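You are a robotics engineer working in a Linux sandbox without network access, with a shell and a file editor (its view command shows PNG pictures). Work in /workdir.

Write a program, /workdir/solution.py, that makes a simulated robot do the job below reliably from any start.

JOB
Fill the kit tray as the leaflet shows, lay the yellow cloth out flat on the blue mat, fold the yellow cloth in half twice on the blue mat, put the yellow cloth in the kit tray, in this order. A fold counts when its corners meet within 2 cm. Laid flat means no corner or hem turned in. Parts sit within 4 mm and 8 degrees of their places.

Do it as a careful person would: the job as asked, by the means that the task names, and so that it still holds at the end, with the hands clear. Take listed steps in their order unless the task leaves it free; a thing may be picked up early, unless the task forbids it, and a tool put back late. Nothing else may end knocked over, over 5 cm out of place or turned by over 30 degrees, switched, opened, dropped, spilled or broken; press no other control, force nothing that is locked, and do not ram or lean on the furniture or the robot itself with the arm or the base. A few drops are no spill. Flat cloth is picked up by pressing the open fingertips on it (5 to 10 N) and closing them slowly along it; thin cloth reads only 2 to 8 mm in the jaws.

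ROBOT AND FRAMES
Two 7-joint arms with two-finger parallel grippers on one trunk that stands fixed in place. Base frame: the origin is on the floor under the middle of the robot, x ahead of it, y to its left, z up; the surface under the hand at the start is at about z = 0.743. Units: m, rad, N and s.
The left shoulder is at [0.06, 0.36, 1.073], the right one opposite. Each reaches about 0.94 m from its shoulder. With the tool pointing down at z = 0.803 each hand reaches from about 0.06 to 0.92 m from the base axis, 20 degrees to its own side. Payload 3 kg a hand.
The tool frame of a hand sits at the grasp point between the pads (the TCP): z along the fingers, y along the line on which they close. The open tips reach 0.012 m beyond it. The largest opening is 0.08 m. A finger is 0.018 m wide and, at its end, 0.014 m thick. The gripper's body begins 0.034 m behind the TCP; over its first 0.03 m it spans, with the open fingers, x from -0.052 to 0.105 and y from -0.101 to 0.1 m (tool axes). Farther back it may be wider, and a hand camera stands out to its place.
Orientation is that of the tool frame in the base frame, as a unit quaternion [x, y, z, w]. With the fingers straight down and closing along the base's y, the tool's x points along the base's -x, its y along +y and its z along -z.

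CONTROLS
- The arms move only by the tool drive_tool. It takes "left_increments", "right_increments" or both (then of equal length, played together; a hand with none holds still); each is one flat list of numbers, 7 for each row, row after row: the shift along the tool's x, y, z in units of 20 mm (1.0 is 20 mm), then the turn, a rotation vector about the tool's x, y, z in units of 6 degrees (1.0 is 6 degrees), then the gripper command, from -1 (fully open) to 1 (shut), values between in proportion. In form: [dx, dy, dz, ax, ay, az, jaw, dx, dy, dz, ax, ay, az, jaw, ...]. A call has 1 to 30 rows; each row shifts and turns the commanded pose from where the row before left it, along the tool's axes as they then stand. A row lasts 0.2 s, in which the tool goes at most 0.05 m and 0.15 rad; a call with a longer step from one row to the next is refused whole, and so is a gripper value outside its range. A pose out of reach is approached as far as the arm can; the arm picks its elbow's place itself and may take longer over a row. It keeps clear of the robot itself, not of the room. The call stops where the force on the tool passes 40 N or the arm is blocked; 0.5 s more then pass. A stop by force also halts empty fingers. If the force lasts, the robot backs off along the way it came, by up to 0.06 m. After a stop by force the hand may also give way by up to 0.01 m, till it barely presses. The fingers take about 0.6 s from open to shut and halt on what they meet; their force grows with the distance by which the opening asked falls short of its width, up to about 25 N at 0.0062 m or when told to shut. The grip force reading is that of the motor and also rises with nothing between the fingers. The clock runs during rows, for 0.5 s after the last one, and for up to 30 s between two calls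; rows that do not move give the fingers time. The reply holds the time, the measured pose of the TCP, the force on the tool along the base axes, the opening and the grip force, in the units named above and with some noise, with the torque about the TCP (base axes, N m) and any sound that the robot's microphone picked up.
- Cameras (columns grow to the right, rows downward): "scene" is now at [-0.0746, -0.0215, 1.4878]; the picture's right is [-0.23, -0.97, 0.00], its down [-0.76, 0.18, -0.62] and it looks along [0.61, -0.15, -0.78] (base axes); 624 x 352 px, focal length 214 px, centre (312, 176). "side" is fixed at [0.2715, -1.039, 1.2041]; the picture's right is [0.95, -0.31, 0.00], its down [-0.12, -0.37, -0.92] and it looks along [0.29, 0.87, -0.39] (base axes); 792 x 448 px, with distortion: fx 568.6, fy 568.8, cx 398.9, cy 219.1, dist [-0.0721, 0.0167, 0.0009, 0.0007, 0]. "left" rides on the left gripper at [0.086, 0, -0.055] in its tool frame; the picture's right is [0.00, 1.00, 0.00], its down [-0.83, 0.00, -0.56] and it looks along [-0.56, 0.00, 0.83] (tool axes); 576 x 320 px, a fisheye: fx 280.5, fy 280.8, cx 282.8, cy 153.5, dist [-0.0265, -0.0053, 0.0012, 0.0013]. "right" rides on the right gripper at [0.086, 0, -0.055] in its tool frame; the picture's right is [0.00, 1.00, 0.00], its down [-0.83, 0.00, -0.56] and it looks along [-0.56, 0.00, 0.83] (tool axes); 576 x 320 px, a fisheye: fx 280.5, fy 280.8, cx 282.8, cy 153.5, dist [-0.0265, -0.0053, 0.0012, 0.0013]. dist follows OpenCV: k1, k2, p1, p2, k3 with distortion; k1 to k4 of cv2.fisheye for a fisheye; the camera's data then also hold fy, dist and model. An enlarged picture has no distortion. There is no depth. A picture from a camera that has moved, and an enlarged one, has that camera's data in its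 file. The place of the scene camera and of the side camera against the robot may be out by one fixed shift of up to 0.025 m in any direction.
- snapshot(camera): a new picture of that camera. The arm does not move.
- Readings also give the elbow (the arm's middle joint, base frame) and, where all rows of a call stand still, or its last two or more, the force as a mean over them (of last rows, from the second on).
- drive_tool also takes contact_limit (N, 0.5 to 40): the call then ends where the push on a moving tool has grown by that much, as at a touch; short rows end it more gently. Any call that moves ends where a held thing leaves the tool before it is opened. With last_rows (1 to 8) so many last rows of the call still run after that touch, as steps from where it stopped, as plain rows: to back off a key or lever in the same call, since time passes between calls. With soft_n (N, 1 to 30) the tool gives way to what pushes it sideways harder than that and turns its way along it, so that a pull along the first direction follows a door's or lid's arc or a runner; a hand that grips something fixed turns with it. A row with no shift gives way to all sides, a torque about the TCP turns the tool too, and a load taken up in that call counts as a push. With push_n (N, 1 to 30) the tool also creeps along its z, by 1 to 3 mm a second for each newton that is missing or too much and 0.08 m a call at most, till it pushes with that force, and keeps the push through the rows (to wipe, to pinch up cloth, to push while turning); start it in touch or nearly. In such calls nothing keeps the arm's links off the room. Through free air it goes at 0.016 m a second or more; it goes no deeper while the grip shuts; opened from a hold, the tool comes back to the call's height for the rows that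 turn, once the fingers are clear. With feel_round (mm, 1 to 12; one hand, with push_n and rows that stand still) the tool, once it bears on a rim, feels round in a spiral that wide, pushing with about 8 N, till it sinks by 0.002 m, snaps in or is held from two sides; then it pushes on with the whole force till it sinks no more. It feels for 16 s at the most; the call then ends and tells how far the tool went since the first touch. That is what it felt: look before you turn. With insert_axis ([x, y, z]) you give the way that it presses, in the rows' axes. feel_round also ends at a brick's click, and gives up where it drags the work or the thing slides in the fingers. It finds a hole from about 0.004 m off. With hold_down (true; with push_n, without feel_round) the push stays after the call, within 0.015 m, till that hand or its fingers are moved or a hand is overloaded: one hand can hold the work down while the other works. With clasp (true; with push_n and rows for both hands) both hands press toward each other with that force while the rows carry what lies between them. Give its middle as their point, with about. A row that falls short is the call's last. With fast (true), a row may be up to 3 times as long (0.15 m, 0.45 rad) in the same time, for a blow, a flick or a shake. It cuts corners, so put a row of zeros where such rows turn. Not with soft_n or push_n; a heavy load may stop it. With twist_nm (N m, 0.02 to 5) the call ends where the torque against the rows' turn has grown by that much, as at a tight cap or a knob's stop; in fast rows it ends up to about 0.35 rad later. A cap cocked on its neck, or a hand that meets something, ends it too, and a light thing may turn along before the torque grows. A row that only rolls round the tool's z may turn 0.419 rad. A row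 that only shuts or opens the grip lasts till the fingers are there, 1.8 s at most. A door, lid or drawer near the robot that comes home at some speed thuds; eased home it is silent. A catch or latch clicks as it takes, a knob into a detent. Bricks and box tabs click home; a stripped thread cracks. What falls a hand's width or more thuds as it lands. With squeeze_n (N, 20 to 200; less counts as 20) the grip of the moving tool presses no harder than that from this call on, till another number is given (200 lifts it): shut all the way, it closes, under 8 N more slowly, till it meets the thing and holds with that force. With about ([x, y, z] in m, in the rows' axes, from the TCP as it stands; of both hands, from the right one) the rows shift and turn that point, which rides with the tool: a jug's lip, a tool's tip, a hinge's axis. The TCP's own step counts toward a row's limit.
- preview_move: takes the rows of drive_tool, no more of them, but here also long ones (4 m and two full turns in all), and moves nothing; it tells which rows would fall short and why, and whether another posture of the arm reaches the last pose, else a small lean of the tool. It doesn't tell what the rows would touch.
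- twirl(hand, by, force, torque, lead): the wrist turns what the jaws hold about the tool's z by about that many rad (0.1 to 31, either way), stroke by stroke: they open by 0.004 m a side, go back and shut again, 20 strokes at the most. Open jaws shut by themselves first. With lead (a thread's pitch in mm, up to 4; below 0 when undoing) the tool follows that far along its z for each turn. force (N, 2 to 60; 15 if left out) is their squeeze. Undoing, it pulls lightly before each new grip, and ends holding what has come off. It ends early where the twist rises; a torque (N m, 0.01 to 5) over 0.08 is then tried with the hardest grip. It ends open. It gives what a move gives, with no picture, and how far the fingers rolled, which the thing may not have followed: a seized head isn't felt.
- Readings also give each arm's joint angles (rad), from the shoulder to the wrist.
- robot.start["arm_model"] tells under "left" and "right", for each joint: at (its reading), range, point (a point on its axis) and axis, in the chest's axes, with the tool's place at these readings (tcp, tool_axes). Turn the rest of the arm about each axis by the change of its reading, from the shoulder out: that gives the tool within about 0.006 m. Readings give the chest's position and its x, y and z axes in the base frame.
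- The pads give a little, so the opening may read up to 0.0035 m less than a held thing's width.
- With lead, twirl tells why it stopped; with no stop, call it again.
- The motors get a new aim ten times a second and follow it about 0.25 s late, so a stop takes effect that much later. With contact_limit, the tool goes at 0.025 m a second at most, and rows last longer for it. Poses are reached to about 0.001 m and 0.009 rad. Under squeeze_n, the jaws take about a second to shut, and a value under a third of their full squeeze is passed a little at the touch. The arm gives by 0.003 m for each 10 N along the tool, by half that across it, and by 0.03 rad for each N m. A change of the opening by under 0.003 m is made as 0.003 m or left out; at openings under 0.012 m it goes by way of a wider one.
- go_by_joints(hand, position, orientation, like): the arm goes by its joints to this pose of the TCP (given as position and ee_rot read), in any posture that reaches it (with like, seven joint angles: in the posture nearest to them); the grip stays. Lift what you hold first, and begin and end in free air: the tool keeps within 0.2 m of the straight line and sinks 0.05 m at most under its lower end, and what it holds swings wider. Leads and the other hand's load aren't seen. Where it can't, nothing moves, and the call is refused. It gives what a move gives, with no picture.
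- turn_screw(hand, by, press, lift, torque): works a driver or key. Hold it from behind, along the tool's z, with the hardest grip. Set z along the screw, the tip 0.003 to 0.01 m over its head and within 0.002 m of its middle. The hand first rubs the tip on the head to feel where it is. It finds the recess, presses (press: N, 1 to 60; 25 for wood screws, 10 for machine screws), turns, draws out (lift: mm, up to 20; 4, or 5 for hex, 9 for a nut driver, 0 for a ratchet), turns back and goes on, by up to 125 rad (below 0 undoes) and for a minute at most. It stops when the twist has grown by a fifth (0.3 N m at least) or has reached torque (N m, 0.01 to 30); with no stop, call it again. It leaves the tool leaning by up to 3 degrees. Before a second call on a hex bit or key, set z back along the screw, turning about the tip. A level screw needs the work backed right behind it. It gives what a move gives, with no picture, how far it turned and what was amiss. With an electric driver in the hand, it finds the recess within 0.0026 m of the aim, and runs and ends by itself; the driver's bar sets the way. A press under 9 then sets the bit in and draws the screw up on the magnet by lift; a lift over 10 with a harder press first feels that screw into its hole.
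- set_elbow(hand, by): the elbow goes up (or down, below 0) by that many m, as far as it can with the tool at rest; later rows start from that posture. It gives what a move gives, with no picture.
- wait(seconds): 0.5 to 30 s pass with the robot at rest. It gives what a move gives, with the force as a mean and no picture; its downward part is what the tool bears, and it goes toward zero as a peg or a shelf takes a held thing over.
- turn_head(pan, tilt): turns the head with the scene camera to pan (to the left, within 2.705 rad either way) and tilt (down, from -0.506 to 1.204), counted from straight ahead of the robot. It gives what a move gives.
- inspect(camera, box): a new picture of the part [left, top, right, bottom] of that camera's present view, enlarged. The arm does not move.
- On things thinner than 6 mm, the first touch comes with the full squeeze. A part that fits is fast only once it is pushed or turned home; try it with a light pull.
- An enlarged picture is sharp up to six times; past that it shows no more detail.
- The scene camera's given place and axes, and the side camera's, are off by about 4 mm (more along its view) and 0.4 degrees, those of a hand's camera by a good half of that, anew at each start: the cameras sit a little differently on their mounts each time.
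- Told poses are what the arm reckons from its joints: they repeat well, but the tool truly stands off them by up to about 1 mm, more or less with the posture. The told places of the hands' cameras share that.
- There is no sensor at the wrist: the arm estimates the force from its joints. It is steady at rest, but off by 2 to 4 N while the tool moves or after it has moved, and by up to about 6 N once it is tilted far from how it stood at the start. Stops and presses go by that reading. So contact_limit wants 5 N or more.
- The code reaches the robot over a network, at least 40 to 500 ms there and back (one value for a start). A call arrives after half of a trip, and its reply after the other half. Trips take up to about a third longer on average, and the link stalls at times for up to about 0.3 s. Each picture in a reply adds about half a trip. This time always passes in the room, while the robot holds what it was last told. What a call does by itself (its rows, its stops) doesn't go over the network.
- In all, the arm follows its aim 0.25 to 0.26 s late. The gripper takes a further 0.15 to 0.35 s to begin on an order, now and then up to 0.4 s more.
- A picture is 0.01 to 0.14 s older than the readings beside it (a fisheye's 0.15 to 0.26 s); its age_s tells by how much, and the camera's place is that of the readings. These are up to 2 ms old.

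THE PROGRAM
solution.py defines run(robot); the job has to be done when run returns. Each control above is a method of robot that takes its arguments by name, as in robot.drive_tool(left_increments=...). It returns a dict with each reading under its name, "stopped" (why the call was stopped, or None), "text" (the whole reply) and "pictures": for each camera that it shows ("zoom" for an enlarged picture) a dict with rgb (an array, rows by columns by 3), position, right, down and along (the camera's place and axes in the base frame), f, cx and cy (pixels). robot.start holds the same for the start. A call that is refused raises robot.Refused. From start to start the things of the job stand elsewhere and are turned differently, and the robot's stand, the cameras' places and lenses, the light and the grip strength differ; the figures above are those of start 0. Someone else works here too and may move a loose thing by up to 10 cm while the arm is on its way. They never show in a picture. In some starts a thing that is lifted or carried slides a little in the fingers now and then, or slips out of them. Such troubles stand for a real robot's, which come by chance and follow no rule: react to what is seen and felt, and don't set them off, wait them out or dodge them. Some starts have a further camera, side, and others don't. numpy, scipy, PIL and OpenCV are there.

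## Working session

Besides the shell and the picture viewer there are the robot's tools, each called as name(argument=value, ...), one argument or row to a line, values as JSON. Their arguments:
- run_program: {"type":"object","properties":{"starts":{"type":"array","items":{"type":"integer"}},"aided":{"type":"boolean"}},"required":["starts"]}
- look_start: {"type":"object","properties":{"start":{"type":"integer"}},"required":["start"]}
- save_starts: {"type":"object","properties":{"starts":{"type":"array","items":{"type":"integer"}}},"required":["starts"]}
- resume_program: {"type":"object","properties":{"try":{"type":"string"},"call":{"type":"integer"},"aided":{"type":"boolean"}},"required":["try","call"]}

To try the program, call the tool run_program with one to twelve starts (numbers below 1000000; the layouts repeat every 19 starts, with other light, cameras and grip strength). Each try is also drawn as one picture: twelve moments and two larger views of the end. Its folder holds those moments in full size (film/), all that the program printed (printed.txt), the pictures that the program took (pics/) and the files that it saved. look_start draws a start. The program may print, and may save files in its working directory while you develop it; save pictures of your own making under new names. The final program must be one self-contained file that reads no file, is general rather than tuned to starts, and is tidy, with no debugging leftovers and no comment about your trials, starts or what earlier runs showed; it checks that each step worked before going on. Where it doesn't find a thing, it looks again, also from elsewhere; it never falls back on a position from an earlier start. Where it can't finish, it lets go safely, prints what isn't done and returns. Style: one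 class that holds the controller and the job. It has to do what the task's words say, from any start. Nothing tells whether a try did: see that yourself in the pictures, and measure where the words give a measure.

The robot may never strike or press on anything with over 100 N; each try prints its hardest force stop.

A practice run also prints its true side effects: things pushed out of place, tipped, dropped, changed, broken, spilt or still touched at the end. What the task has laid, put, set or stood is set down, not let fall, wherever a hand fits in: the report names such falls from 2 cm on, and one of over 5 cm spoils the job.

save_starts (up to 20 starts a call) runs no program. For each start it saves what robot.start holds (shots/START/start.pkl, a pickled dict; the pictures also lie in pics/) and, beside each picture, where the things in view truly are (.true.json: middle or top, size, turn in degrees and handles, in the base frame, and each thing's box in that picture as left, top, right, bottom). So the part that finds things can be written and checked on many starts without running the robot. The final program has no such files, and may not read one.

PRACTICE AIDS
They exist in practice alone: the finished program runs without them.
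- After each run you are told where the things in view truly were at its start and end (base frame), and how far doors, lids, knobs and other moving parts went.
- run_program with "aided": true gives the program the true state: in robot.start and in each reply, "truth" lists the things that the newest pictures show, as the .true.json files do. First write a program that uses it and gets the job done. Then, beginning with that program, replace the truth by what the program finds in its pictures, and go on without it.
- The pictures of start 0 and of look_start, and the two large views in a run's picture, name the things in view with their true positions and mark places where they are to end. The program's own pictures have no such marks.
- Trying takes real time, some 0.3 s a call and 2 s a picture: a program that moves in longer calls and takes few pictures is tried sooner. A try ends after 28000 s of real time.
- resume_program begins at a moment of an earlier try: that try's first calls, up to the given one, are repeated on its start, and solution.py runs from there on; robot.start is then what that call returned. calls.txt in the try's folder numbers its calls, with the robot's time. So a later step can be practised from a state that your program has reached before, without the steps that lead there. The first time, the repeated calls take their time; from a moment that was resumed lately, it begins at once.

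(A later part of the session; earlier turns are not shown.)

```bash
cd /workdir; ls; ls runs | tail -8; cat runs/020_start0/log.txt; ls runs/020_start0 runs/020_start0/pics; cat dev/base.py
```

```text
dev
pics
runs
shots
solution.py
start0
014_start9
015_start9
016_start9
017_start9
018_start9
019_start9
020_start0
020_start7
view t 5.0 stop None l: [0.4501, 0.27, 1.1501] F[2.7, -1.6, 0.7] w0.08 g0.0 r: [0.7012, -0.4452, 0.9554] F[0.6, -0.1, 1.5] w0.08 g0.1
view t 7.0 stop None l: [0.45, 0.2698, 1.1501] F[2.7, -0.7, -0.3] w0.08 g0.1 r: [0.6302, -0.4453, 0.9257] F[1.7, -1.4, 0.3] w0.08 g0.1
view t 10.5 stop None l: [0.4501, 0.2698, 1.1501] F[1.7, -1.2, -1.8] w0.08 g0.1 r: [0.6904, -0.5047, 0.9256] F[0.7, -0.8, -0.1] w0.08 g0.0
view t 16.2 stop None l: [0.4501, 0.2699, 1.1501] F[1.0, -1.4, 1.5] w0.08 g0.2 r: [0.6903, -0.3854, 0.9261] F[0.2, -2.6, -0.7] w0.08 g0.0
STOP stopped in row 30 (right hand): the force on the tool changed by as much as was asked; the commanded pose now lies on the row's line, as far along as the tool got
touch t 29.3 stop stopped in row 30 (right hand): the force on the tool changed by as much as was asked; the commanded pose now lies on the row's line, as far along as the tool got l: [0.4501, 0.2698, 1.1501] F[1.9, -4.9, 1.1] w0.08 g0.1 r: [0.6683, -0.5053, 0.7742] F[1.5, -1.8, 1.0] w0.0 g20.0
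runs/020_start0:
calls.txt
film
film.png
log.txt
pics
printed.txt
solution.py
views.pkl

runs/020_start0/pics:
000_left.json
000_left.png
000_right.json
000_right.png
000_scene.json
000_scene.png
000_side.json
000_side.png
002_right.json
002_right.png
003_left.json
003_left.png
006_zoom.json
006_zoom.png
008_zoom.json
008_zoom.png
011_zoom.json
011_zoom.png
014_zoom.json
014_zoom.png
import numpy as np, cv2, time, json
from scipy.spatial.transform import Rotation as Rot
HANDS=('left','right')
def down(yaw=0.0,pitch=0.0,roll=0.0):
    return Rot.from_euler('z',yaw,degrees=True)*Rot.from_euler('y',-pitch,degrees=True)*Rot.from_euler('x',roll,degrees=True)*Rot.from_quat([0,1,0,0])
def jawv(w): return float(np.clip(1-w/0.04,-1,1))
class B:
    def __init__(s,robot):
        s.robot=robot; s.st=dict(robot.start); s.aim={}; s.w={}
        for h in HANDS:
            s.sync(h); w=s.st[h+'_gripper_width']; s.w[h]=w if w>0.012 else 0
    def pos(s,h): return np.array(s.st[h+'_position'])
    def rot(s,h): return Rot.from_quat(s.st[h+'_ee_rot'])
    def sync(s,h): s.aim[h]=(s.pos(h),s.rot(h))
    def call(s,n,**k):
        r=getattr(s.robot,n)(**k); s.st.update(r); return r
    def truth(s,name,key=None):
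        tr=s.st['truth']
        if isinstance(tr,dict): tr=tr['things']
        for t in tr:
            if t['name']==name and (key is None or key in t): return t
    def show(s,tag=''):
        print(tag,'t',s.st['time'],'stop',s.st['stopped'],*[f"{h[0]}: {s.st[h+'_position']} F{s.st[h+'_contact_force']} w{s.st[h+'_gripper_width']} g{s.st[h+'_gripper_force']}" for h in HANDS])
    def play(s,tracks,**opt):
        n=max(len(t) for t in tracks.values()); rows={}
        for h,t in tracks.items():
            t=list(t)+[t[-1]]*(n-len(t)); p,R=s.aim[h]; out=[]
            for q,Q,w in t:
                out.append([*(R.inv().apply(q-p)/0.02),*((R.inv()*Q).as_rotvec()/np.radians(6)),jawv(w)]); p,R=q,Q
            rows[h]=out; s.aim[h]=(p,R); s.w[h]=w
        for i in range(0,n,30):
            r=s.call('drive_tool',**{h+'_increments':[float(x) for row in rows[h][i:i+30] for x in row] for h in rows},**opt)
            if r['stopped']:
                print('STOP',r['stopped'])
                for h in rows: s.sync(h)
                break
        return r
    def go(s,*legs,step=0.04,hold=0,turn=0.14,**opt):
        """each leg: dict hand->(p,R,w)"""
        cur={h:(*s.aim[h],s.w[h]) for h in HANDS if any(h in l for l in legs)}; tr={h:[] for h in cur}
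        for leg in legs:
            tg={}
            for h in cur:
                t=list(leg.get(h,()))+[None]*3
                tg[h]=(cur[h][0] if t[0] is None else np.array(t[0],float),cur[h][1] if t[1] is None else t[1],cur[h][2] if t[2] is None else t[2])
            n=leg.get('n') or max(1,int(np.ceil(max(max(np.linalg.norm(tg[h][0]-cur[h][0])/leg.get('step',step),(cur[h][1].inv()*tg[h][1]).magnitude()/turn) for h in cur))))
            for h in cur:
                p,R,w=cur[h];q,Q,v=tg[h];rv=(R.inv()*Q).as_rotvec()
                tr[h]+=[(p+(q-p)*k/n,R*Rot.from_rotvec(rv*k/n),w+(v-w)*k/n) for k in range(1,n+1)]
            cur=tg
        for h in tr: tr[h]+=[cur[h]]*hold
        return s.play(tr,**opt)
    def snap(s,cam,box=None):
        r=s.call('snapshot',camera=cam) if box is None else s.call('inspect',camera=cam,box=box)
        return r['pictures'][cam if box is None else 'zoom']
    def cloth(s,tag=''):
        t=s.truth('yellow cloth'); print(tag,t); return t
    def save(s,name,pic): cv2.imwrite(name+'.png',pic['rgb'][...,::-1])
def project(pic,P):
    d=np.asarray(P,float)-pic['position']; x,y,z=d@pic['right'],d@pic['down'],d@pic['along']
    if pic.get('model')=='fisheye':
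        r=np.hypot(x,y)+1e-9; t=np.arctan2(r,z); k=pic['dist']; t=t*(1+k[0]*t**2+k[1]*t**4+k[2]*t**6+k[3]*t**8)
        return np.stack([pic['cx']+pic['f']*t*x/r,pic['cy']+pic['fy']*t*y/r],-1)
    z=np.maximum(z,1e-6)
    return np.stack([pic['cx']+pic['f']*x/z,pic['cy']+pic['f']*y/z],-1)
def topview(pic,c,half=0.27,res=0.001,z=0.745):
    n=int(2*half/res); a=half-(np.arange(n)+0.5)*res
    X,Y=np.meshgrid(c[0]+a,c[1]+a,indexing='ij')
    uv=project(pic,np.stack([X,Y,X*0+z],-1)).astype(np.float32)
    return cv2.remap(pic['rgb'],uv[...,0]-0.5,uv[...,1]-0.5,cv2.INTER_LINEAR)
class X(B):
    def __init__(s,robot):
        super().__init__(robot); s.k=0
        s.mat=np.array(s.truth('blue mat')['top']); s.zt=0.7555
    def park(s,h,w=0.08): return ([0.45,s.mat[1]+(0.42 if h=='left' else -0.38),1.05],down(),w)
    def top(s,h,tag,c=None):
        c=s.mat if c is None else c
        s.go({h:([c[0]-0.05,c[1],1.10],down(0,-22))},hold=2)
        pic=s.snap(h,[130,0,436,240]); t=s.truth('yellow cloth')
        im=np.ascontiguousarray(topview(pic,c))
        for i,k in enumerate(t['own_corners']):
            q=(int((c[1]+0.27-k[1])*1000),int((c[0]+0.27-k[0])*1000)); cv2.circle(im,q,4,(255,0,0),1); cv2.putText(im,str(i),(q[0]+6,q[1]),0,0.6,(255,0,0),2)
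        cv2.putText(im,f"{tag} {t['lies_open']}",(5,20),0,0.7,(255,255,255),2)
        s.k+=1; cv2.imwrite(f'v{s.k:02d}.png',im[...,::-1]); print(tag,s.st['time'],t['own_corners'],t['lies_open'],t['top_z']); return t
    def side(s,tag,p,half=0.27):
        sc=s.snap('scene'); u=project(sc,p); r=half/np.linalg.norm(p-sc['position'])*sc['f']
        box=[int(np.clip(v,0,m)) for v,m in zip([u[0]-r,u[1]-r,u[0]+r,u[1]+r],[624,352,624,352])]
        pic=s.snap('scene',box); t=s.truth('yellow cloth'); im=np.ascontiguousarray(pic['rgb'])
        for i,k in enumerate(t['own_corners']):
            q=tuple(int(v) for v in project(pic,k)); cv2.circle(im,q,3,(255,0,0),1); cv2.putText(im,str(i),(q[0]+6,q[1]),0,0.5,(255,0,0),1)
        cv2.putText(im,tag,(140,20),0,0.7,(255,0,0),2)
        s.k+=1; cv2.imwrite(f'v{s.k:02d}.png',cv2.resize(im[:,136:488,::-1],(540,540))); print(tag,s.st['time'],t['own_corners']); return t
    def pinch(s,G,w=0.04,z=None,push=6):
        z=s.zt if z is None else z
        s.go({h:([*g[:2],0.83],down(g[2]),w) for h,g in G.items()},{h:([*g[:2],z+0.012],) for h,g in G.items()},{'step':0.004,**{h:([*g[:2],z+0.002],) for h,g in G.items()}})
        s.go({'n':4,**{h:() for h in G}},{'n':8,**{h:(None,None,0.0) for h in G}},hold=2,push_n=push); s.show('pinch')
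        for h in G: s.sync(h)
def nearyaw(a,pref,period=180): return pref+(a-pref+period/2)%period-period/2
import builtins
_log=open('log.txt','w')
def print(*a):
    builtins.print(*a,file=_log); _log.flush()
def ymask(im):
    f=cv2.GaussianBlur(im.astype(np.float32),(0,0),1.0); R,G,Bl=f[...,0],f[...,1],f[...,2]
    m=(((G-Bl)/(G+5)>0.42)&(G>0.55*R)).astype(np.uint8)
    m=cv2.morphologyEx(m,cv2.MORPH_CLOSE,np.ones((3,3),np.uint8))
    cs,_=cv2.findContours(m,cv2.RETR_EXTERNAL,cv2.CHAIN_APPROX_NONE)
    return max(cs,key=cv2.contourArea)[:,0,:]
def resample(P,ds=0.002):
    P=np.vstack([P,P[:1]]); d=np.r_[0,np.cumsum(np.linalg.norm(np.diff(P,axis=0),axis=1))]
    t=np.arange(0,d[-1],ds); Q=np.stack([np.interp(t,d,P[:,0]),np.interp(t,d,P[:,1])],1)
    a=np.sum(Q[:,0]*np.roll(Q[:,1],-1)-Q[:,1]*np.roll(Q[:,0],-1))
    return Q if a>0 else Q[::-1]
def unit(v): return v/np.linalg.norm(v,axis=-1,keepdims=True)
def ang(v): return np.degrees(np.arctan2(v[1],v[0]))
class Y(X):
    def look(s,h,tag,c=None,half=0.30):
        c=s.mat+[0,0.05,0] if c is None else c
        s.go({h:([s.mat[0]-0.05,c[1]-0.05,1.13],down(0,-22))},hold=2)
        pic=s.snap(h,[110,0,456,240]); t=s.truth('yellow cloth')
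        im=np.ascontiguousarray(topview(pic,c,half)); C=ymask(im)
        P=resample(np.stack([c[0]+half-(C[:,1]+0.5)*0.001,c[1]+half-(C[:,0]+0.5)*0.001],1))
        s.px=lambda k:(int((c[1]+half-k[1])*1000),int((c[0]+half-k[0])*1000))
        for i,k in enumerate(t['own_corners']):
            q=s.px(k); cv2.circle(im,q,4,(255,0,0),1); cv2.putText(im,str(i),(q[0]+6,q[1]),0,0.7,(255,0,0),2)
        cv2.putText(im,f"{tag} {t['lies_open']}",(60,24),0,0.8,(255,255,255),2)
        s.k+=1; s.im=im; s.mark(); print(tag,s.st['time'],t['own_corners'],t['lies_open'],t['top_z']); return t,P
    def mark(s,g=None,w=0.04):
        if g is not None:
            d=np.array([np.cos(np.radians(g[2]+90)),np.sin(np.radians(g[2]+90))])*w/2
            cv2.line(s.im,s.px(g[:2]-d),s.px(g[:2]+d),(0,255,0),2)
        cv2.imwrite(f'v{s.k:02d}.png',s.im[...,::-1])
    def pinch(s,G,w=0.04,z=None,push=7,n=3):
        z=s.zt if z is None else z
        s.go({h:([*g[:2],0.84],down(g[2]),w) for h,g in G.items()},{h:([*g[:2],z+0.012],) for h,g in G.items()},{'step':0.004,**{h:([*g[:2],z+0.003],) for h,g in G.items()}})
        s.go({'n':6,**{h:() for h in G}},{'n':n,**{h:(None,None,0.0) for h in G}},hold=1,push_n=push); s.show('pinch')
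        for h in G: s.sync(h)
    def shake(s,hs,d,n=3):
        P={h:s.aim[h][0] for h in hs}; legs=[]
        for i in range(n):
            legs+=[{'n':1,**{h:(P[h]+d,) for h in hs}},{'n':1,**{h:(P[h],) for h in hs}}]
        s.go(*legs,hold=6,fast=True)
    def stretch(s,dmax):
        s.go({'left':(),'right':(),'n':3}); f0=s.st['right_contact_force'][1]-s.st['left_contact_force'][1]
        while True:
            pl,pr=s.aim['left'][0],s.aim['right'][0]
            if pl[1]-pr[1]>dmax: break
            s.go({'left':(pl+[0,0.005,0],),'right':(pr-[0,0.005,0],),'n':1},hold=2)
            f=(s.st['right_contact_force'][1]-s.st['left_contact_force'][1]-f0)/2
            print('stretch',round(s.pos('left')[1]-s.pos('right')[1],4),round(f,1),s.st['left_gripper_width'],s.st['right_gripper_width'])
            if f>4: break
        return s.pos('left')[1]-s.pos('right')[1]
def corner_at(P,i,k=10):
    a,b=unit(P[(i+k)%len(P)]-P[i]),unit(P[i-k]-P[i]); return a,b,unit(a+b)
def yaw_of(R): 
    x=R.apply([-1,0,0]); return ang(x)
def inner(k,i,j):
    "unit vectors at corner i: toward corner j, and inward across that hem"
    u=unit((k[j]-k[i])[:2]); n=np.array([-u[1],u[0]])
    return u,n*np.sign(n@(k.mean(0)-k[i])[:2])
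def layarc(L,extra=0.04,zend=0.008):
    "list of (forward, height of the tips) for laying a hanging length L"
    return [(0,L+0.02),(0.015,L-0.005),(L*0.5,L*0.62),(L*0.85,L*0.28),(L+extra*0.5,0.02),(L+extra,zend)]
def layarc(L,extra=0.02,zend=0.006):
    "list of (forward, height of the tips) for laying a hanging length L; forward 0 is the end"
    P=[(0,L+0.015),(0.045,L-0.008),(0.085,L-0.03),(0.085+(L-0.05),0.02),(0.085+L-0.05+extra,zend)]
    return [(f-P[-1][0],z) for f,z in P]
def dirv(a): return np.array([np.cos(np.radians(a)),np.sin(np.radians(a))])
def pair(c,a,d,z,lean=0,w=None):
    "a: direction from the right hand to the left one"
    u=dirv(a); return {'left':([*(c[:2]+u*d/2),z],down(a-180,lean),w),'right':([*(c[:2]-u*d/2),z],down(a,lean),w)}
def ppinch(b,c,a,d,w,push,z,lean=0):
    b.go(pair(c,a,d+0.06,0.88,lean,w),pair(c,a,d,0.80,lean),pair(c,a,d,z+0.012,lean),{'step':0.004,**pair(c,a,d,z+0.003,lean)}); b.show('over')
    b.go({'n':8,'left':(),'right':()},{'n':1,'left':(None,None,0.0),'right':(None,None,0.0)},hold=2,push_n=push); b.show('pinch')
    b.sync('left');b.sync('right')
def spread(t):
    k=np.array(t['own_corners'])[:,:2]; D=np.linalg.norm(k[:,None]-k[None],axis=2)
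    return [round(D[i,j]*1000) for i,j in((0,1),(2,3),(1,2),(0,3),(0,2),(1,3))]
def sidecam(b,tag,p,half=0.2,cam='side'):
    sc=b.robot.start['pictures'].get(cam) if hasattr(b,'_sc') is False else None
    if not hasattr(b,'_sc'): b._sc=b.snap(cam)
    sc=dict(b._sc); sc.pop('model',None); H,W=sc['rgb'].shape[:2]
    p=np.array(p,float); u=project(sc,p); r=half/np.linalg.norm(p-sc['position'])*sc['f']
    box=[int(np.clip(v,0,m)) for v,m in zip([u[0]-r,u[1]-r*0.565,u[0]+r,u[1]+r*0.565],[W,H,W,H])]
    pic=b.snap(cam,box); t=b.truth('yellow cloth'); im=np.ascontiguousarray(pic['rgb'])
    cv2.putText(im,tag,(10,24),0,0.8,(255,0,0),2)
    b.k+=1; cv2.imwrite(f's{b.k:02d}.png',im[...,::-1]); print(tag,b.st['time'],t and t['own_corners'],t and spread(t)); return t
def smooth(b,kl,kr,out,drag=0.03,apart=0.012,z=0.7565,inset=0.018):
    "kl, kr: corners; out: +1 drags to +x"
    a=ang(kl-kr); f=dirv(a-90)*out; c=(kl+kr)/2-f*inset; d=np.linalg.norm(kl-kr)-2*inset
    b.go(pair(c,a,d,0.82,0,0.0),pair(c,a,d,z+0.01),{'step':0.004,**pair(c,a,d,z+0.002)},{'step':0.001,**pair(c,a,d,z-0.001)},hold=2); b.show('press')
    b.go(pair(c,a,d+2*apart,z-0.001),pair(c+f*drag,a,d+2*apart,z-0.001),step=0.006); b.show('end')
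    b.go(pair(c+f*drag,a,d+2*apart,0.83))
def track(b,tag,e,f):
    k=np.array(b.truth('yellow cloth')['own_corners']); n=np.array([-f[1],f[0]])
    print(tag,'hand %4d %4d |'%(((b.pos('right')+b.pos('left'))[:2]/2-e)@f*1000,(b.pos('right')[2]-0.755)*1000),*['%4d %4d %3d |'%((p[:2]-e)@f*1000,(p[:2]-e)@n*1000,(p[2]-0.743)*1000) for p in k])
def dense(arc,ds=0.025):
    out=[arc[0]]
    for p,q in zip(arc,arc[1:]):
        p,q=np.array(p),np.array(q); n=max(1,int(np.ceil(np.linalg.norm(q-p)/ds))); out+=[tuple(p+(q-p)*i/n) for i in range(1,n+1)]
    return out
def smooth(b,kl,kr,out,drag=0.02,apart=0.016,z=0.7565,inset=0.016,push=6):
    "kl, kr: corners; out: +1 drags to +x"
    a=ang(kl-kr); f=dirv(a-90)*out; c=(kl+kr)/2-f*inset; d=np.linalg.norm(kl-kr)-2*inset; D=0.30-2*inset+apart
    b.go(pair(c,a,d,0.82,0,0.0),pair(c,a,d,z+0.01),{'step':0.004,**pair(c,a,d,z+0.001)})
    b.go({'n':5,'left':(),'right':()},pair(c+f*drag,a,(d+D)/2,z+0.001),pair(c+f*drag,a,D,z+0.001),step=0.004,push_n=push); b.show('end')
    b.sync('left'); b.sync('right')
    b.go(pair(c+f*drag,a,D,0.83))
def layarc(L,extra=0.02,zend=0.006):
    P=[(0,L+0.012),(0.04,L-0.006),(0.075,L-0.028),(0.075+(L-0.048),0.02),(0.075+L-0.048+extra,zend)]
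    return [(f-P[-1][0],z) for f,z in P]
def jawshot(b,h,tag,box=(183,150,383,300)):
    pic=b.snap(h,list(box)); im=np.ascontiguousarray(pic['rgb']); t=b.truth('yellow cloth')
    cv2.putText(im,tag,(5,30),0,1,(255,0,0),2); b.k+=1; cv2.imwrite(f's{b.k:02d}.png',im[...,::-1]); return np.array(t['own_corners'])
def hpinch(b,h,p,R,w,push,z,n=1):
    b.go({h:([*p[:2],z+0.012],R,w)},{'step':0.004,h:([*p[:2],z+0.002],)})
    b.go({'n':6,h:()},{'n':n,h:(None,None,0.0)},hold=3,push_n=push); b.sync(h); b.show('pinch '+h)
def hems(P):
    "centre of the strip, direction from spine to loose side (about 45), width in the middle"
    (cx,cy),(s1,s2),th=cv2.minAreaRect((P*1000).astype(np.float32)); print(s1,s2,th)
    a=nearyaw(th if s1<s2 else th+90,90); c=np.array([cx,cy])/1000; u=dirv(a); v=dirv(a-90)
    mid=P[np.abs((P-c)@v)<0.025]; s=(mid-c)@u; hi,lo=np.median(s[s>0]),np.median(s[s<0])
    return c+u*(hi+lo)/2,a,hi-lo
def fold2(b,P,w=0.04,lean=12):
    m=b.mat; c,a,W=hems(P); print('W',W); d=W-2*0.0103; f=dirv(a-90); track(b,'start',c,f)
    b.go(pair(c,a,0.35,0.95,lean,w),pair(c,a,d+0.04,0.85,lean),pair(c,a,d,0.79,lean),pair(c,a,d,0.769,lean),{'step':0.004,**pair(c,a,d,0.760,lean)})
    b.go({'n':6,'left':(),'right':()},push_n=8); b.sync('left'); b.sync('right'); jawshot(b,'left','down'); jawshot(b,'right','down'); b.show('down')
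    b.go({'n':1,'left':(None,None,0.0),'right':(None,None,0.0)},hold=3,push_n=8); b.sync('left'); b.sync('right'); b.show('shut'); track(b,'shut',c,f); jawshot(b,'left','shut'); jawshot(b,'right','shut')
    b.go(pair(c,a,d,0.80,lean),step=0.01); jawshot(b,'left','lifted'); L=0.138
    a1=45; f=dirv(a1-90); e=m[:2]+[0.0,0.0]+f*0.07; arc=layarc(L)
    b.go(pair(c,a,d,0.92,lean),pair(e+f*arc[0][0],a1,d,0.92,lean),hold=5,step=0.02); sidecam(b,'hang',[*(e+f*arc[0][0]),0.85],0.2); b.show('hang'); track(b,'hang',e,f)
    for i,(s,z) in enumerate(dense(arc)):
        b.go(pair(e+f*s,a1,d,0.7585+z,lean),step=0.008); track(b,'lay',e,f)
        if i in(4,): sidecam(b,'lay',[*(e+f*-0.1),0.8],0.2)
    b.go(pair(e,a1,d,0.7645,lean,w=0.025),pair(e,a1,d+0.02,0.88,lean),{'left':b.park('left')},step=0.02); track(b,'end',e,f)
    b.go({'right':(None,None,0.06)})
    t,P=b.look('right','fold2',c=m); print(spread(t)); sidecam(b,'fold2',[*(e+f*-0.07),0.75],0.15)
```

```bash
cd /workdir; cat dev/e18.py; cat dev/e3.py; cat dev/e4.py; cat dev/layouts.txt | head -80
```

```text
import pickle
def run(robot):
    b=Y(robot); m=b.mat; tray=m[:2]+[-0.03,-0.345]; rack=tray+[0.11,0.02]; out=[]
    def view(p,yaw,pitch,dist,box=(143,13,423,293)):
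        R=down(yaw,pitch); along=R.apply([-0.56,0,0.83]); cam=np.array(p)-along*dist
        b.go({'right':(cam-R.apply([0.086,0,-0.055]),R,0.08)},hold=2); pic=b.snap('right',list(box)); b.show('view')
        out.append((pic,b.pos('right'),b.rot('right').as_quat()))
    b.go({'right':([tray[0]-0.05,tray[1],1.1],down(0,-30)),'left':([0.45,0.27,1.15],down(0,-30))},hold=2)
    out.append((b.snap('right'),b.pos('right'),b.rot('right').as_quat())); out.append((b.snap('left'),b.pos('left'),b.rot('left').as_quat()))
    for yaw,pitch,dist in((0,-25,0.28),(0,0,0.26),(90,0,0.26),(-90,0,0.26)):
        view([*rack,0.765],yaw,pitch,dist)
    b.go({'right':([*(rack+[-0.022,-0.06]),0.9],down(90),0.0)})
    b.go({'right':([*(rack+[-0.022,-0.06]),0.80],)})
    b.go({'right':([*(rack+[-0.022,-0.06]),0.76],)},step=0.001,contact_limit=5); b.show('touch')
    b.go({'right':([*(rack+[-0.022,-0.06]),0.9],)})
    pickle.dump(out,open('views.pkl','wb'))
def run(robot):
    b=Y(robot); t0=time.time(); m=b.mat
    c=b.truth('yellow cloth'); g=np.array(c['centre']); k=np.array(c['own_corners']); d=k[0]-k[2]
    yaw=nearyaw(ang(d),-60)
    b.go({'right':b.park('right'),'left':([*g[:2],0.88],down(yaw),0.05)},{'left':([*g[:2],0.778],)},{'left':(None,None,0.0),'n':1},hold=2); b.show('grab')
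    b.go({'left':([*g[:2],1.1],)},{'left':([m[0],m[1]-0.02,1.15],)},hold=3)
    b.shake(['left'],np.array([0,0,-0.1]))
    t=b.side('hang1',np.array([m[0],m[1],0.97])); low=min(k[2] for k in t['own_corners']); L=1.15-low
    b.go({'left':([m[0],m[1]-0.06,0.745+L],)},{'left':([m[0],m[1]-0.06+L,0.80],)},{'left':([m[0],m[1]-0.01+L,0.775],)},{'left':(None,None,0.06),'n':1},{'left':([m[0],m[1]+L,0.9],)},{'left':b.park('left')},step=0.03)
    t,P=b.look('right','lay1'); i=np.argmin(P[:,1]); u,v,d=corner_at(P,i)
    g=np.r_[P[i]+d*0.02,nearyaw(ang(d),-90)]; b.mark(g)
    b.go({'right':b.park('right')})
    b.pinch({'left':g})
    b.go({'left':([m[0]-0.03,m[1],1.24],)},hold=4,step=0.03); b.show('up')
    t=b.side('hang2',np.array([m[0],m[1],1.0]))
    b.shake(['left'],np.array([0,0,-0.09]),4)
    t=b.side('shaken',np.array([m[0],m[1],1.0])); low=min(k[2] for k in t['own_corners']); L=1.24-low
    b.go({'left':([m[0],m[1]-0.12,0.745+L],)},{'left':([m[0],m[1]+0.2,0.81],)},{'left':([m[0],m[1]+0.27,0.78],)},step=0.03)
    t,P=b.look('right','lay2'); A=b.pos('left')[:2]
    i=np.argmax(np.linalg.norm(P-A,axis=1)); n=len(P)
    j=min([(i+35)%n,(i-35)%n],key=lambda j:np.linalg.norm(P[j]-A)*-1)
    tg=unit(P[(j+5)%n]-P[j-5]); nin=np.array([-tg[1],tg[0]])
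    g=np.r_[P[j]+nin*0.012,nearyaw(ang(nin),90)]; b.mark(g)
    b.pinch({'right':g}); d=np.linalg.norm(A-g[:2])
    x=m[0]+0.05;y=m[1]+0.04
    b.go({'left':([x,y+d/2-0.02,1.1],),'right':([x,y-d/2+0.02,1.1],)},hold=2,step=0.03)
    d=b.stretch(0.42); t=b.side('taut',np.array([x,y,1.0]))
    b.go({'left':([x,y+d/2-0.008,1.1],),'right':([x,y-d/2+0.008,1.1],)}); d-=0.016
    b.shake(['left','right'],np.array([0,0,-0.08]),2)
    t=b.side('shaken',np.array([x,y,1.0])); low=min(k[2] for k in t['own_corners']); L=1.1-low
    two=lambda x,z:{'left':([x,y+d/2,z],),'right':([x,y-d/2,z],)}
    b.go(two(m[0]+0.14,0.745+L),two(m[0]+0.14-L,0.80),two(m[0]+0.10-L,0.77),{'right':(None,None,0.04),'n':1},{'right':([m[0]+0.1-L,y-d/2,0.9],)},step=0.03)
    t,P=b.look('right','lay3')
    print('real',time.time()-t0)
def run(robot):
    b=Y(robot); t0=time.time(); m=b.mat; y=m[1]+0.03
    k=np.array(b.truth('yellow cloth')['own_corners']); u=unit((k[2]-k[1])[:2]); n=unit((k[0]-k[1])[:2])
    g=np.r_[k[1,:2]+u*0.015+n*0.012,nearyaw(ang(u),90)]
    b.pinch({'right':g},w=0.035); d=0.2
    two=lambda x,z:{'left':([x,y+d/2,z],),'right':([x,y-d/2,z],)}
    x=m[0]+0.05
    b.go({'left':([x,y+d/2,1.1],down(-90)),'right':([x,y-d/2,1.1],down(90))},hold=2,step=0.03)
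    d=b.stretch(0.30)-0.012; b.go(two(x,1.1)); t=b.side('taut',np.array([x,y,0.97]))
    b.go(two(m[0]+0.15,1.04),two(m[0]-0.08,0.80),two(m[0]-0.13,0.762),{'right':(None,None,0.035),'left':(None,None,0.035),'n':1},two(m[0]-0.13,0.9),{'left':b.park('left')},step=0.03)
    t,P=b.look('right','lay4',c=m)
    k=np.array(t['own_corners']); G={}
    for h,i,j in (('left',3,0),('right',0,3)):
        u,n=inner(k,i,j); G[h]=np.r_[k[i,:2]+u*0.015+n*0.012,nearyaw(ang(u),-90 if h=='left' else 90)]; b.mark(G[h],0.035)
    b.pinch(G,w=0.035); d=np.linalg.norm(G['left'][:2]-G['right'][:2])-0.01
    b.go({'left':([x,y+d/2,1.1],down(-90)),'right':([x,y-d/2,1.1],down(90))},hold=2,step=0.03)
    d=b.stretch(0.30)-0.012; b.go(two(x,1.1)); t=b.side('taut',np.array([x,y,0.97]))
    b.snap('left',[170,120,400,320]); b.snap('right',[170,120,400,320])
    b.go(two(m[0]+0.15,1.04),two(m[0]-0.08,0.80),two(m[0]-0.13,0.762),{'right':(None,None,0.035),'left':(None,None,0.035),'n':1},two(m[0]-0.13,0.9),{'left':b.park('left')},step=0.03)
    t,P=b.look('right','lay5',c=m)
    print('real',time.time()-t0)
== 0 ['scene', 'right', 'left', 'side'] [0.5193, 0.2252, 1.0177] [0.5098, -0.2049, 0.9864] [-0.236, 0.897] [-0.0001, 0.0001, 1.0731] 213.8
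    green service fuse centre=[0.41, 0.199, 0.765] size=[0.022, 0.022, 0.05] yaw=63.0 tilt=0
    red service fuse centre=[0.522, 0.177, 0.765] size=[0.022, 0.022, 0.05] yaw=118.0 tilt=0
    blue service fuse centre=[0.424, 0.317, 0.765] size=[0.022, 0.022, 0.05] yaw=-141.0 tilt=0
    yellow service fuse centre=[0.505, 0.12, 0.765] size=[0.022, 0.022, 0.05] yaw=-28.0 tilt=0
    purple tape roll centre=[0.525, 0.256, 0.749] size=[0.056, 0.056, 0.019] yaw=45.0 tilt=0
    yellow cloth centre=[0.716, 0.13, 0.76] top_z=0.801 own_corners=[[0.717, 0.244, 0.742], [0.683, 0.173, 0.741], [0.669, -0.004, 0.744], [0.754, 0.129, 0.755]] lies_open=0.22
    blue mat top=[0.61, -0.12, 0.743] size=[0.4, 0.42] yaw=-90.0
    kit tray top=[0.54, -0.465, 0.744] size=[0.216, 0.216] yaw=-90.0
    kit tray centre=[0.58, -0.465, 0.76] size=[0.228, 0.308, 0.04] yaw=-90.0 tilt=0
== 1 ['scene', 'right', 'left', 'side'] [0.516, 0.2573, 1.0295] [0.5794, -0.1493, 1.0286] [-0.033, 0.813] [0.0001, -0.0, 1.073] 286.1
    green service fuse centre=[0.555, 0.367, 0.765] size=[0.022, 0.022, 0.05] yaw=113.0 tilt=0
    red service fuse centre=[0.491, 0.33, 0.765] size=[0.022, 0.022, 0.05] yaw=99.0 tilt=0
    blue service fuse centre=[0.611, 0.164, 0.765] size=[0.022, 0.022, 0.05] yaw=-81.0 tilt=0
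    yellow service fuse centre=[0.492, 0.249, 0.765] size=[0.022, 0.022, 0.05] yaw=-9.0 tilt=0
    purple tape roll centre=[0.579, 0.275, 0.749] size=[0.056, 0.056, 0.019] yaw=74.0 tilt=0
    yellow cloth centre=[0.803, 0.257, 0.758] top_z=0.794 own_corners=[[0.84, 0.346, 0.741], [0.787, 0.277, 0.741], [0.7, 0.188, 0.741], [0.892, 0.2, 0.742]] lies_open=0.26
    blue mat top=[0.66, -0.07, 0.743] size=[0.4, 0.42] yaw=-90.0
    kit tray top=[0.59, -0.415, 0.744] size=[0.216, 0.216] yaw=-90.0
    kit tray centre=[0.63, -0.415, 0.76] size=[0.228, 0.308, 0.04] yaw=-90.0 tilt=0
== 2 ['scene', 'right', 'left', 'side'] [0.5399, 0.3839, 1.0831] [0.4061, -0.0595, 1.0624] [-0.133, 0.96] [0.0, 0.0001, 1.0729] 284.7
    green service fuse centre=[0.355, 0.205, 0.765] size=[0.022, 0.022, 0.05] yaw=42.0 tilt=0
    red service fuse centre=[0.437, 0.375, 0.765] size=[0.022, 0.022, 0.05] yaw=46.0 tilt=0
    blue service fuse centre=[0.3, 0.24, 0.765] size=[0.022, 0.022, 0.05] yaw=-159.0 tilt=0
    yellow service fuse centre=[0.319, 0.287, 0.765] size=[0.022, 0.022, 0.05] yaw=104.0 tilt=0
    purple tape roll centre=[0.479, 0.29, 0.749] size=[0.056, 0.056, 0.019] yaw=-55.0 tilt=0
    yellow cloth centre=[0.579, 0.257, 0.757] top_z=0.8 own_corners=[[0.622, 0.357, 0.741], [0.572, 0.292, 0.74], [0.484, 0.179, 0.744], [0.62, 0.238, 0.743]] lies_open=0.2
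    blue mat top=[0.51, -0.02, 0.743] size=[0.4, 0.42] yaw=-90.0
    kit tray top=[0.44, -0.365, 0.744] size=[0.216, 0.216] yaw=-90.0
== 3 ['scene', 'right', 'left', 'side'] [0.4941, 0.4597, 1.0421] [0.4816, -0.0549, 1.0139] [-0.024, 0.866] [-0.0, -0.0, 1.0728] 249.1
    green service fuse centre=[0.536, 0.388, 0.765] size=[0.022, 0.022, 0.05] yaw=-107.0 tilt=0
    red service fuse centre=[0.542, 0.439, 0.765] size=[0.022, 0.022, 0.05] yaw=121.0 tilt=0
    blue service fuse centre=[0.452, 0.457, 0.765] size=[0.022, 0.022, 0.05] yaw=46.0 tilt=0
    yellow service fuse centre=[0.427, 0.223, 0.765] size=[0.022, 0.022, 0.05] yaw=49.0 tilt=0
    purple tape roll centre=[0.519, 0.29, 0.749] size=[0.056, 0.056, 0.019] yaw=51.0 tilt=0
    yellow cloth centre=[0.706, 0.253, 0.758] top_z=0.805 own_corners=[[0.742, 0.346, 0.741], [0.7, 0.27, 0.741], [0.62, 0.17, 0.744], [0.647, 0.289, 0.741]] lies_open=0.24
    blue mat top=[0.61, -0.02, 0.743] size=[0.4, 0.42] yaw=-90.0
    kit tray top=[0.54, -0.365, 0.744] size=[0.216, 0.216] yaw=-90.0
    kit tray centre=[0.58, -0.365, 0.76] size=[0.228, 0.308, 0.04] yaw=-90.0 tilt=0
== 4 ['scene', 'right', 'left', 'side'] [0.5109, 0.2987, 1.0422] [0.5073, -0.1465, 1.0361] [-0.155, 0.853] [-0.0, -0.0, 1.0731] 231.5
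    green service fuse centre=[0.476, 0.241, 0.765] size=[0.022, 0.022, 0.05] yaw=13.0 tilt=0
    red service fuse centre=[0.479, 0.125, 0.765] size=[0.022, 0.022, 0.05] yaw=-175.0 tilt=0
    blue service fuse centre=[0.371, 0.134, 0.765] size=[0.022, 0.022, 0.05] yaw=-141.0 tilt=0
    yellow service fuse centre=[0.616, 0.153, 0.765] size=[0.022, 0.022, 0.05] yaw=-145.0 tilt=0
    purple tape roll centre=[0.579, 0.245, 0.749] size=[0.056, 0.056, 0.019] yaw=30.0 tilt=0
    yellow cloth centre=[0.765, 0.214, 0.761] top_z=0.806 own_corners=[[0.796, 0.308, 0.741], [0.75, 0.226, 0.741], [0.685, 0.103, 0.741], [0.701, 0.255, 0.741]] lies_open=0.24
    blue mat top=[0.61, -0.12, 0.743] size=[0.4, 0.42] yaw=-90.0
    kit tray top=[0.54, -0.465, 0.744] size=[0.216, 0.216] yaw=-90.0
    kit tray centre=[0.58, -0.465, 0.76] size=[0.228, 0.308, 0.04] yaw=-90.0 tilt=0
== 5 ['scene', 'right', 'left', 'side'] [0.5931, 0.2683, 1.0037] [0.6036, -0.2701, 0.993] [-0.101, 0.855] [0.0002, 0.0, 1.0729] 222.1
    green service fuse centre=[0.503, 0.12, 0.765] size=[0.022, 0.022, 0.05] yaw=99.0 tilt=0
    red service fuse centre=[0.552, 0.155, 0.765] size=[0.022, 0.022, 0.05] yaw=126.0 tilt=0
    blue service fuse centre=[0.435, 0.272, 0.765] size=[0.022, 0.022, 0.05] yaw=-96.0 tilt=0
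    yellow service fuse centre=[0.504, 0.21, 0.765] size=[0.022, 0.022, 0.05] yaw=155.0 tilt=0
    purple tape roll centre=[0.55, 0.381, 0.749] size=[0.056, 0.056, 0.019] yaw=166.0 tilt=0
    yellow cloth centre=[0.738, 0.196, 0.761] top_z=0.811 own_corners=[[0.778, 0.286, 0.741], [0.749, 0.201, 0.741], [0.67, 0.083, 0.743], [0.657, 0.203, 0.742]] lies_open=0.22
    blue mat top=[0.61, -0.12, 0.743] size=[0.4, 0.42] yaw=-90.0
    kit tray top=[0.54, -0.465, 0.744] size=[0.216, 0.216] yaw=-90.0
    kit tray centre=[0.58, -0.465, 0.76] size=[0.228, 0.308, 0.04] yaw=-90.0 tilt=0
    service kit leaflet centre=[0.982, -0.351, 0.873] size=[0.42, 0.193, 0.265] yaw=-79.0 tilt=0
== 6 ['scene', 'right', 'left', 'side'] [0.5618, 0.2924, 1.0566] [0.6478, -0.1943, 1.0147] [-0.099, 0.833] [0.0, -0.0001, 1.0731] 222.6
    green service fuse centre=[0.554, 0.199, 0.765] size=[0.022, 0.022, 0.05] yaw=24.0 tilt=0
    red service fuse centre=[0.615, 0.169, 0.765] size=[0.022, 0.022, 0.05] yaw=-7.0 tilt=3
    blue service fuse centre=[0.499, 0.191, 0.765] size=[0.022, 0.022, 0.05] yaw=0.0 tilt=0
    yellow service fuse centre=[0.533, 0.306, 0.765] size=[0.022, 0.022, 0.05] yaw=-10.0 tilt=0
    purple tape roll centre=[0.673, 0.327, 0.749] size=[0.056, 0.056, 0.019] yaw=97.0 tilt=0
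    yellow cloth centre=[0.746, 0.254, 0.758] top_z=0.8 own_corners=[[0.816, 0.332, 0.741], [0.744, 0.291, 0.741], [0.62, 0.161, 0.74], [0.775, 0.275, 0.78]] lies_open=0.23
    blue mat top=[0.66, -0.07, 0.743] size=[0.4, 0.42] yaw=-90.0
    kit tray top=[0.59, -0.415, 0.744] size=[0.216, 0.216] yaw=-90.0
    kit tray centre=[0.63, -0.415, 0.76] size=[0.228, 0.308, 0.04] yaw=-90.0 tilt=0
    service kit leaflet centre=[1.056, -0.248, 0.873] size=[0.42, 0.193, 0.265] yaw=-93.0 tilt=0
== 7 ['scene', 'right', 'left', 'side'] [0.5982, 0.2018, 1.0768] [0.6472, -0.2399, 1.0742] [-0.244, 0.918] [0.0001, -0.0, 1.073] 226.9
    green service fuse centre=[0.37, 0.237, 0.765] size=[0.022, 0.022, 0.05] yaw=173.0 tilt=0
    red service fuse centre=[0.402, 0.105, 0.765] size=[0.022, 0.022, 0.05] yaw=164.0 tilt=0
    blue service fuse centre=[0.452, 0.141, 0.765] size=[0.022, 0.022, 0.05] yaw=-154.0 tilt=0
    yellow service fuse centre=[0.472, 0.047, 0.765] size=[0.022, 0.022, 0.05] yaw=-91.0 tilt=0
    purple tape roll centre=[0.557, 0.17, 0.749] size=[0.056, 0.056, 0.019] yaw=-172.0 tilt=0
    yellow cloth centre=[0.681, 0.112, 0.759] top_z=0.808 own_corners=[[0.714, 0.197, 0.741], [0.679, 0.109, 0.74], [0.588, 0.018, 0.744], [0.622, 0.169, 0.742]] lies_open=0.25
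    blue mat top=[0.56, -0.17, 0.743] size=[0.4, 0.42] yaw=-90.0
    kit tray top=[0.49, -0.515, 0.744] size=[0.216, 0.216] yaw=-90.0
```

```bash
cd /workdir; cat dev/tile.py; cat runs/020_start7/log.txt | tail -2; python3 dev/tile.py 2 800 runs/020_start0/pics/002_right.png runs/020_start0/pics/003_left.png runs/020_start0/pics/006_zoom.png runs/020_start0/pics/008_zoom.png runs/020_start0/pics/011_zoom.png runs/020_start0/pics/014_zoom.png
```

```text
import sys,cv2,numpy as np,os
def tile(files,out,cols=2,w=None):
    ims=[cv2.imread(f) if isinstance(f,str) else f for f in files]
    if w: ims=[cv2.resize(i,(w,int(i.shape[0]*w/i.shape[1])),interpolation=cv2.INTER_AREA) for i in ims]
    H=max(i.shape[0] for i in ims);W=max(i.shape[1] for i in ims)
    rows=(len(ims)+cols-1)//cols
    m=np.zeros((rows*H,cols*W,3),np.uint8)
    for k,i in enumerate(ims):
        m[k//cols*H:k//cols*H+i.shape[0],k%cols*W:k%cols*W+i.shape[1]]=i
        if isinstance(files[k],str): cv2.putText(m,os.path.basename(files[k])[:-4],(k%cols*W+3,k//cols*H+14),0,0.5,(255,0,255),1)
    cv2.imwrite(out,m)
if __name__=='__main__':
    tile(sys.argv[3:],'/workdir/dev/m.png',int(sys.argv[1]),int(sys.argv[2]))
STOP stopped in row 30 (right hand): the force on the tool changed by as much as was asked; the commanded pose now lies on the row's line, as far along as the tool got
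touch t 31.3 stop stopped in row 30 (right hand): the force on the tool changed by as much as was asked; the commanded pose now lies on the row's line, as far along as the tool got l: [0.4498, 0.2697, 1.1499] F[-1.2, 1.1, 1.3] w0.0799 g0.0 r: [0.6182, -0.5556, 0.7743] F[1.2, 1.4, 1.0] w0.0 g33.2
```

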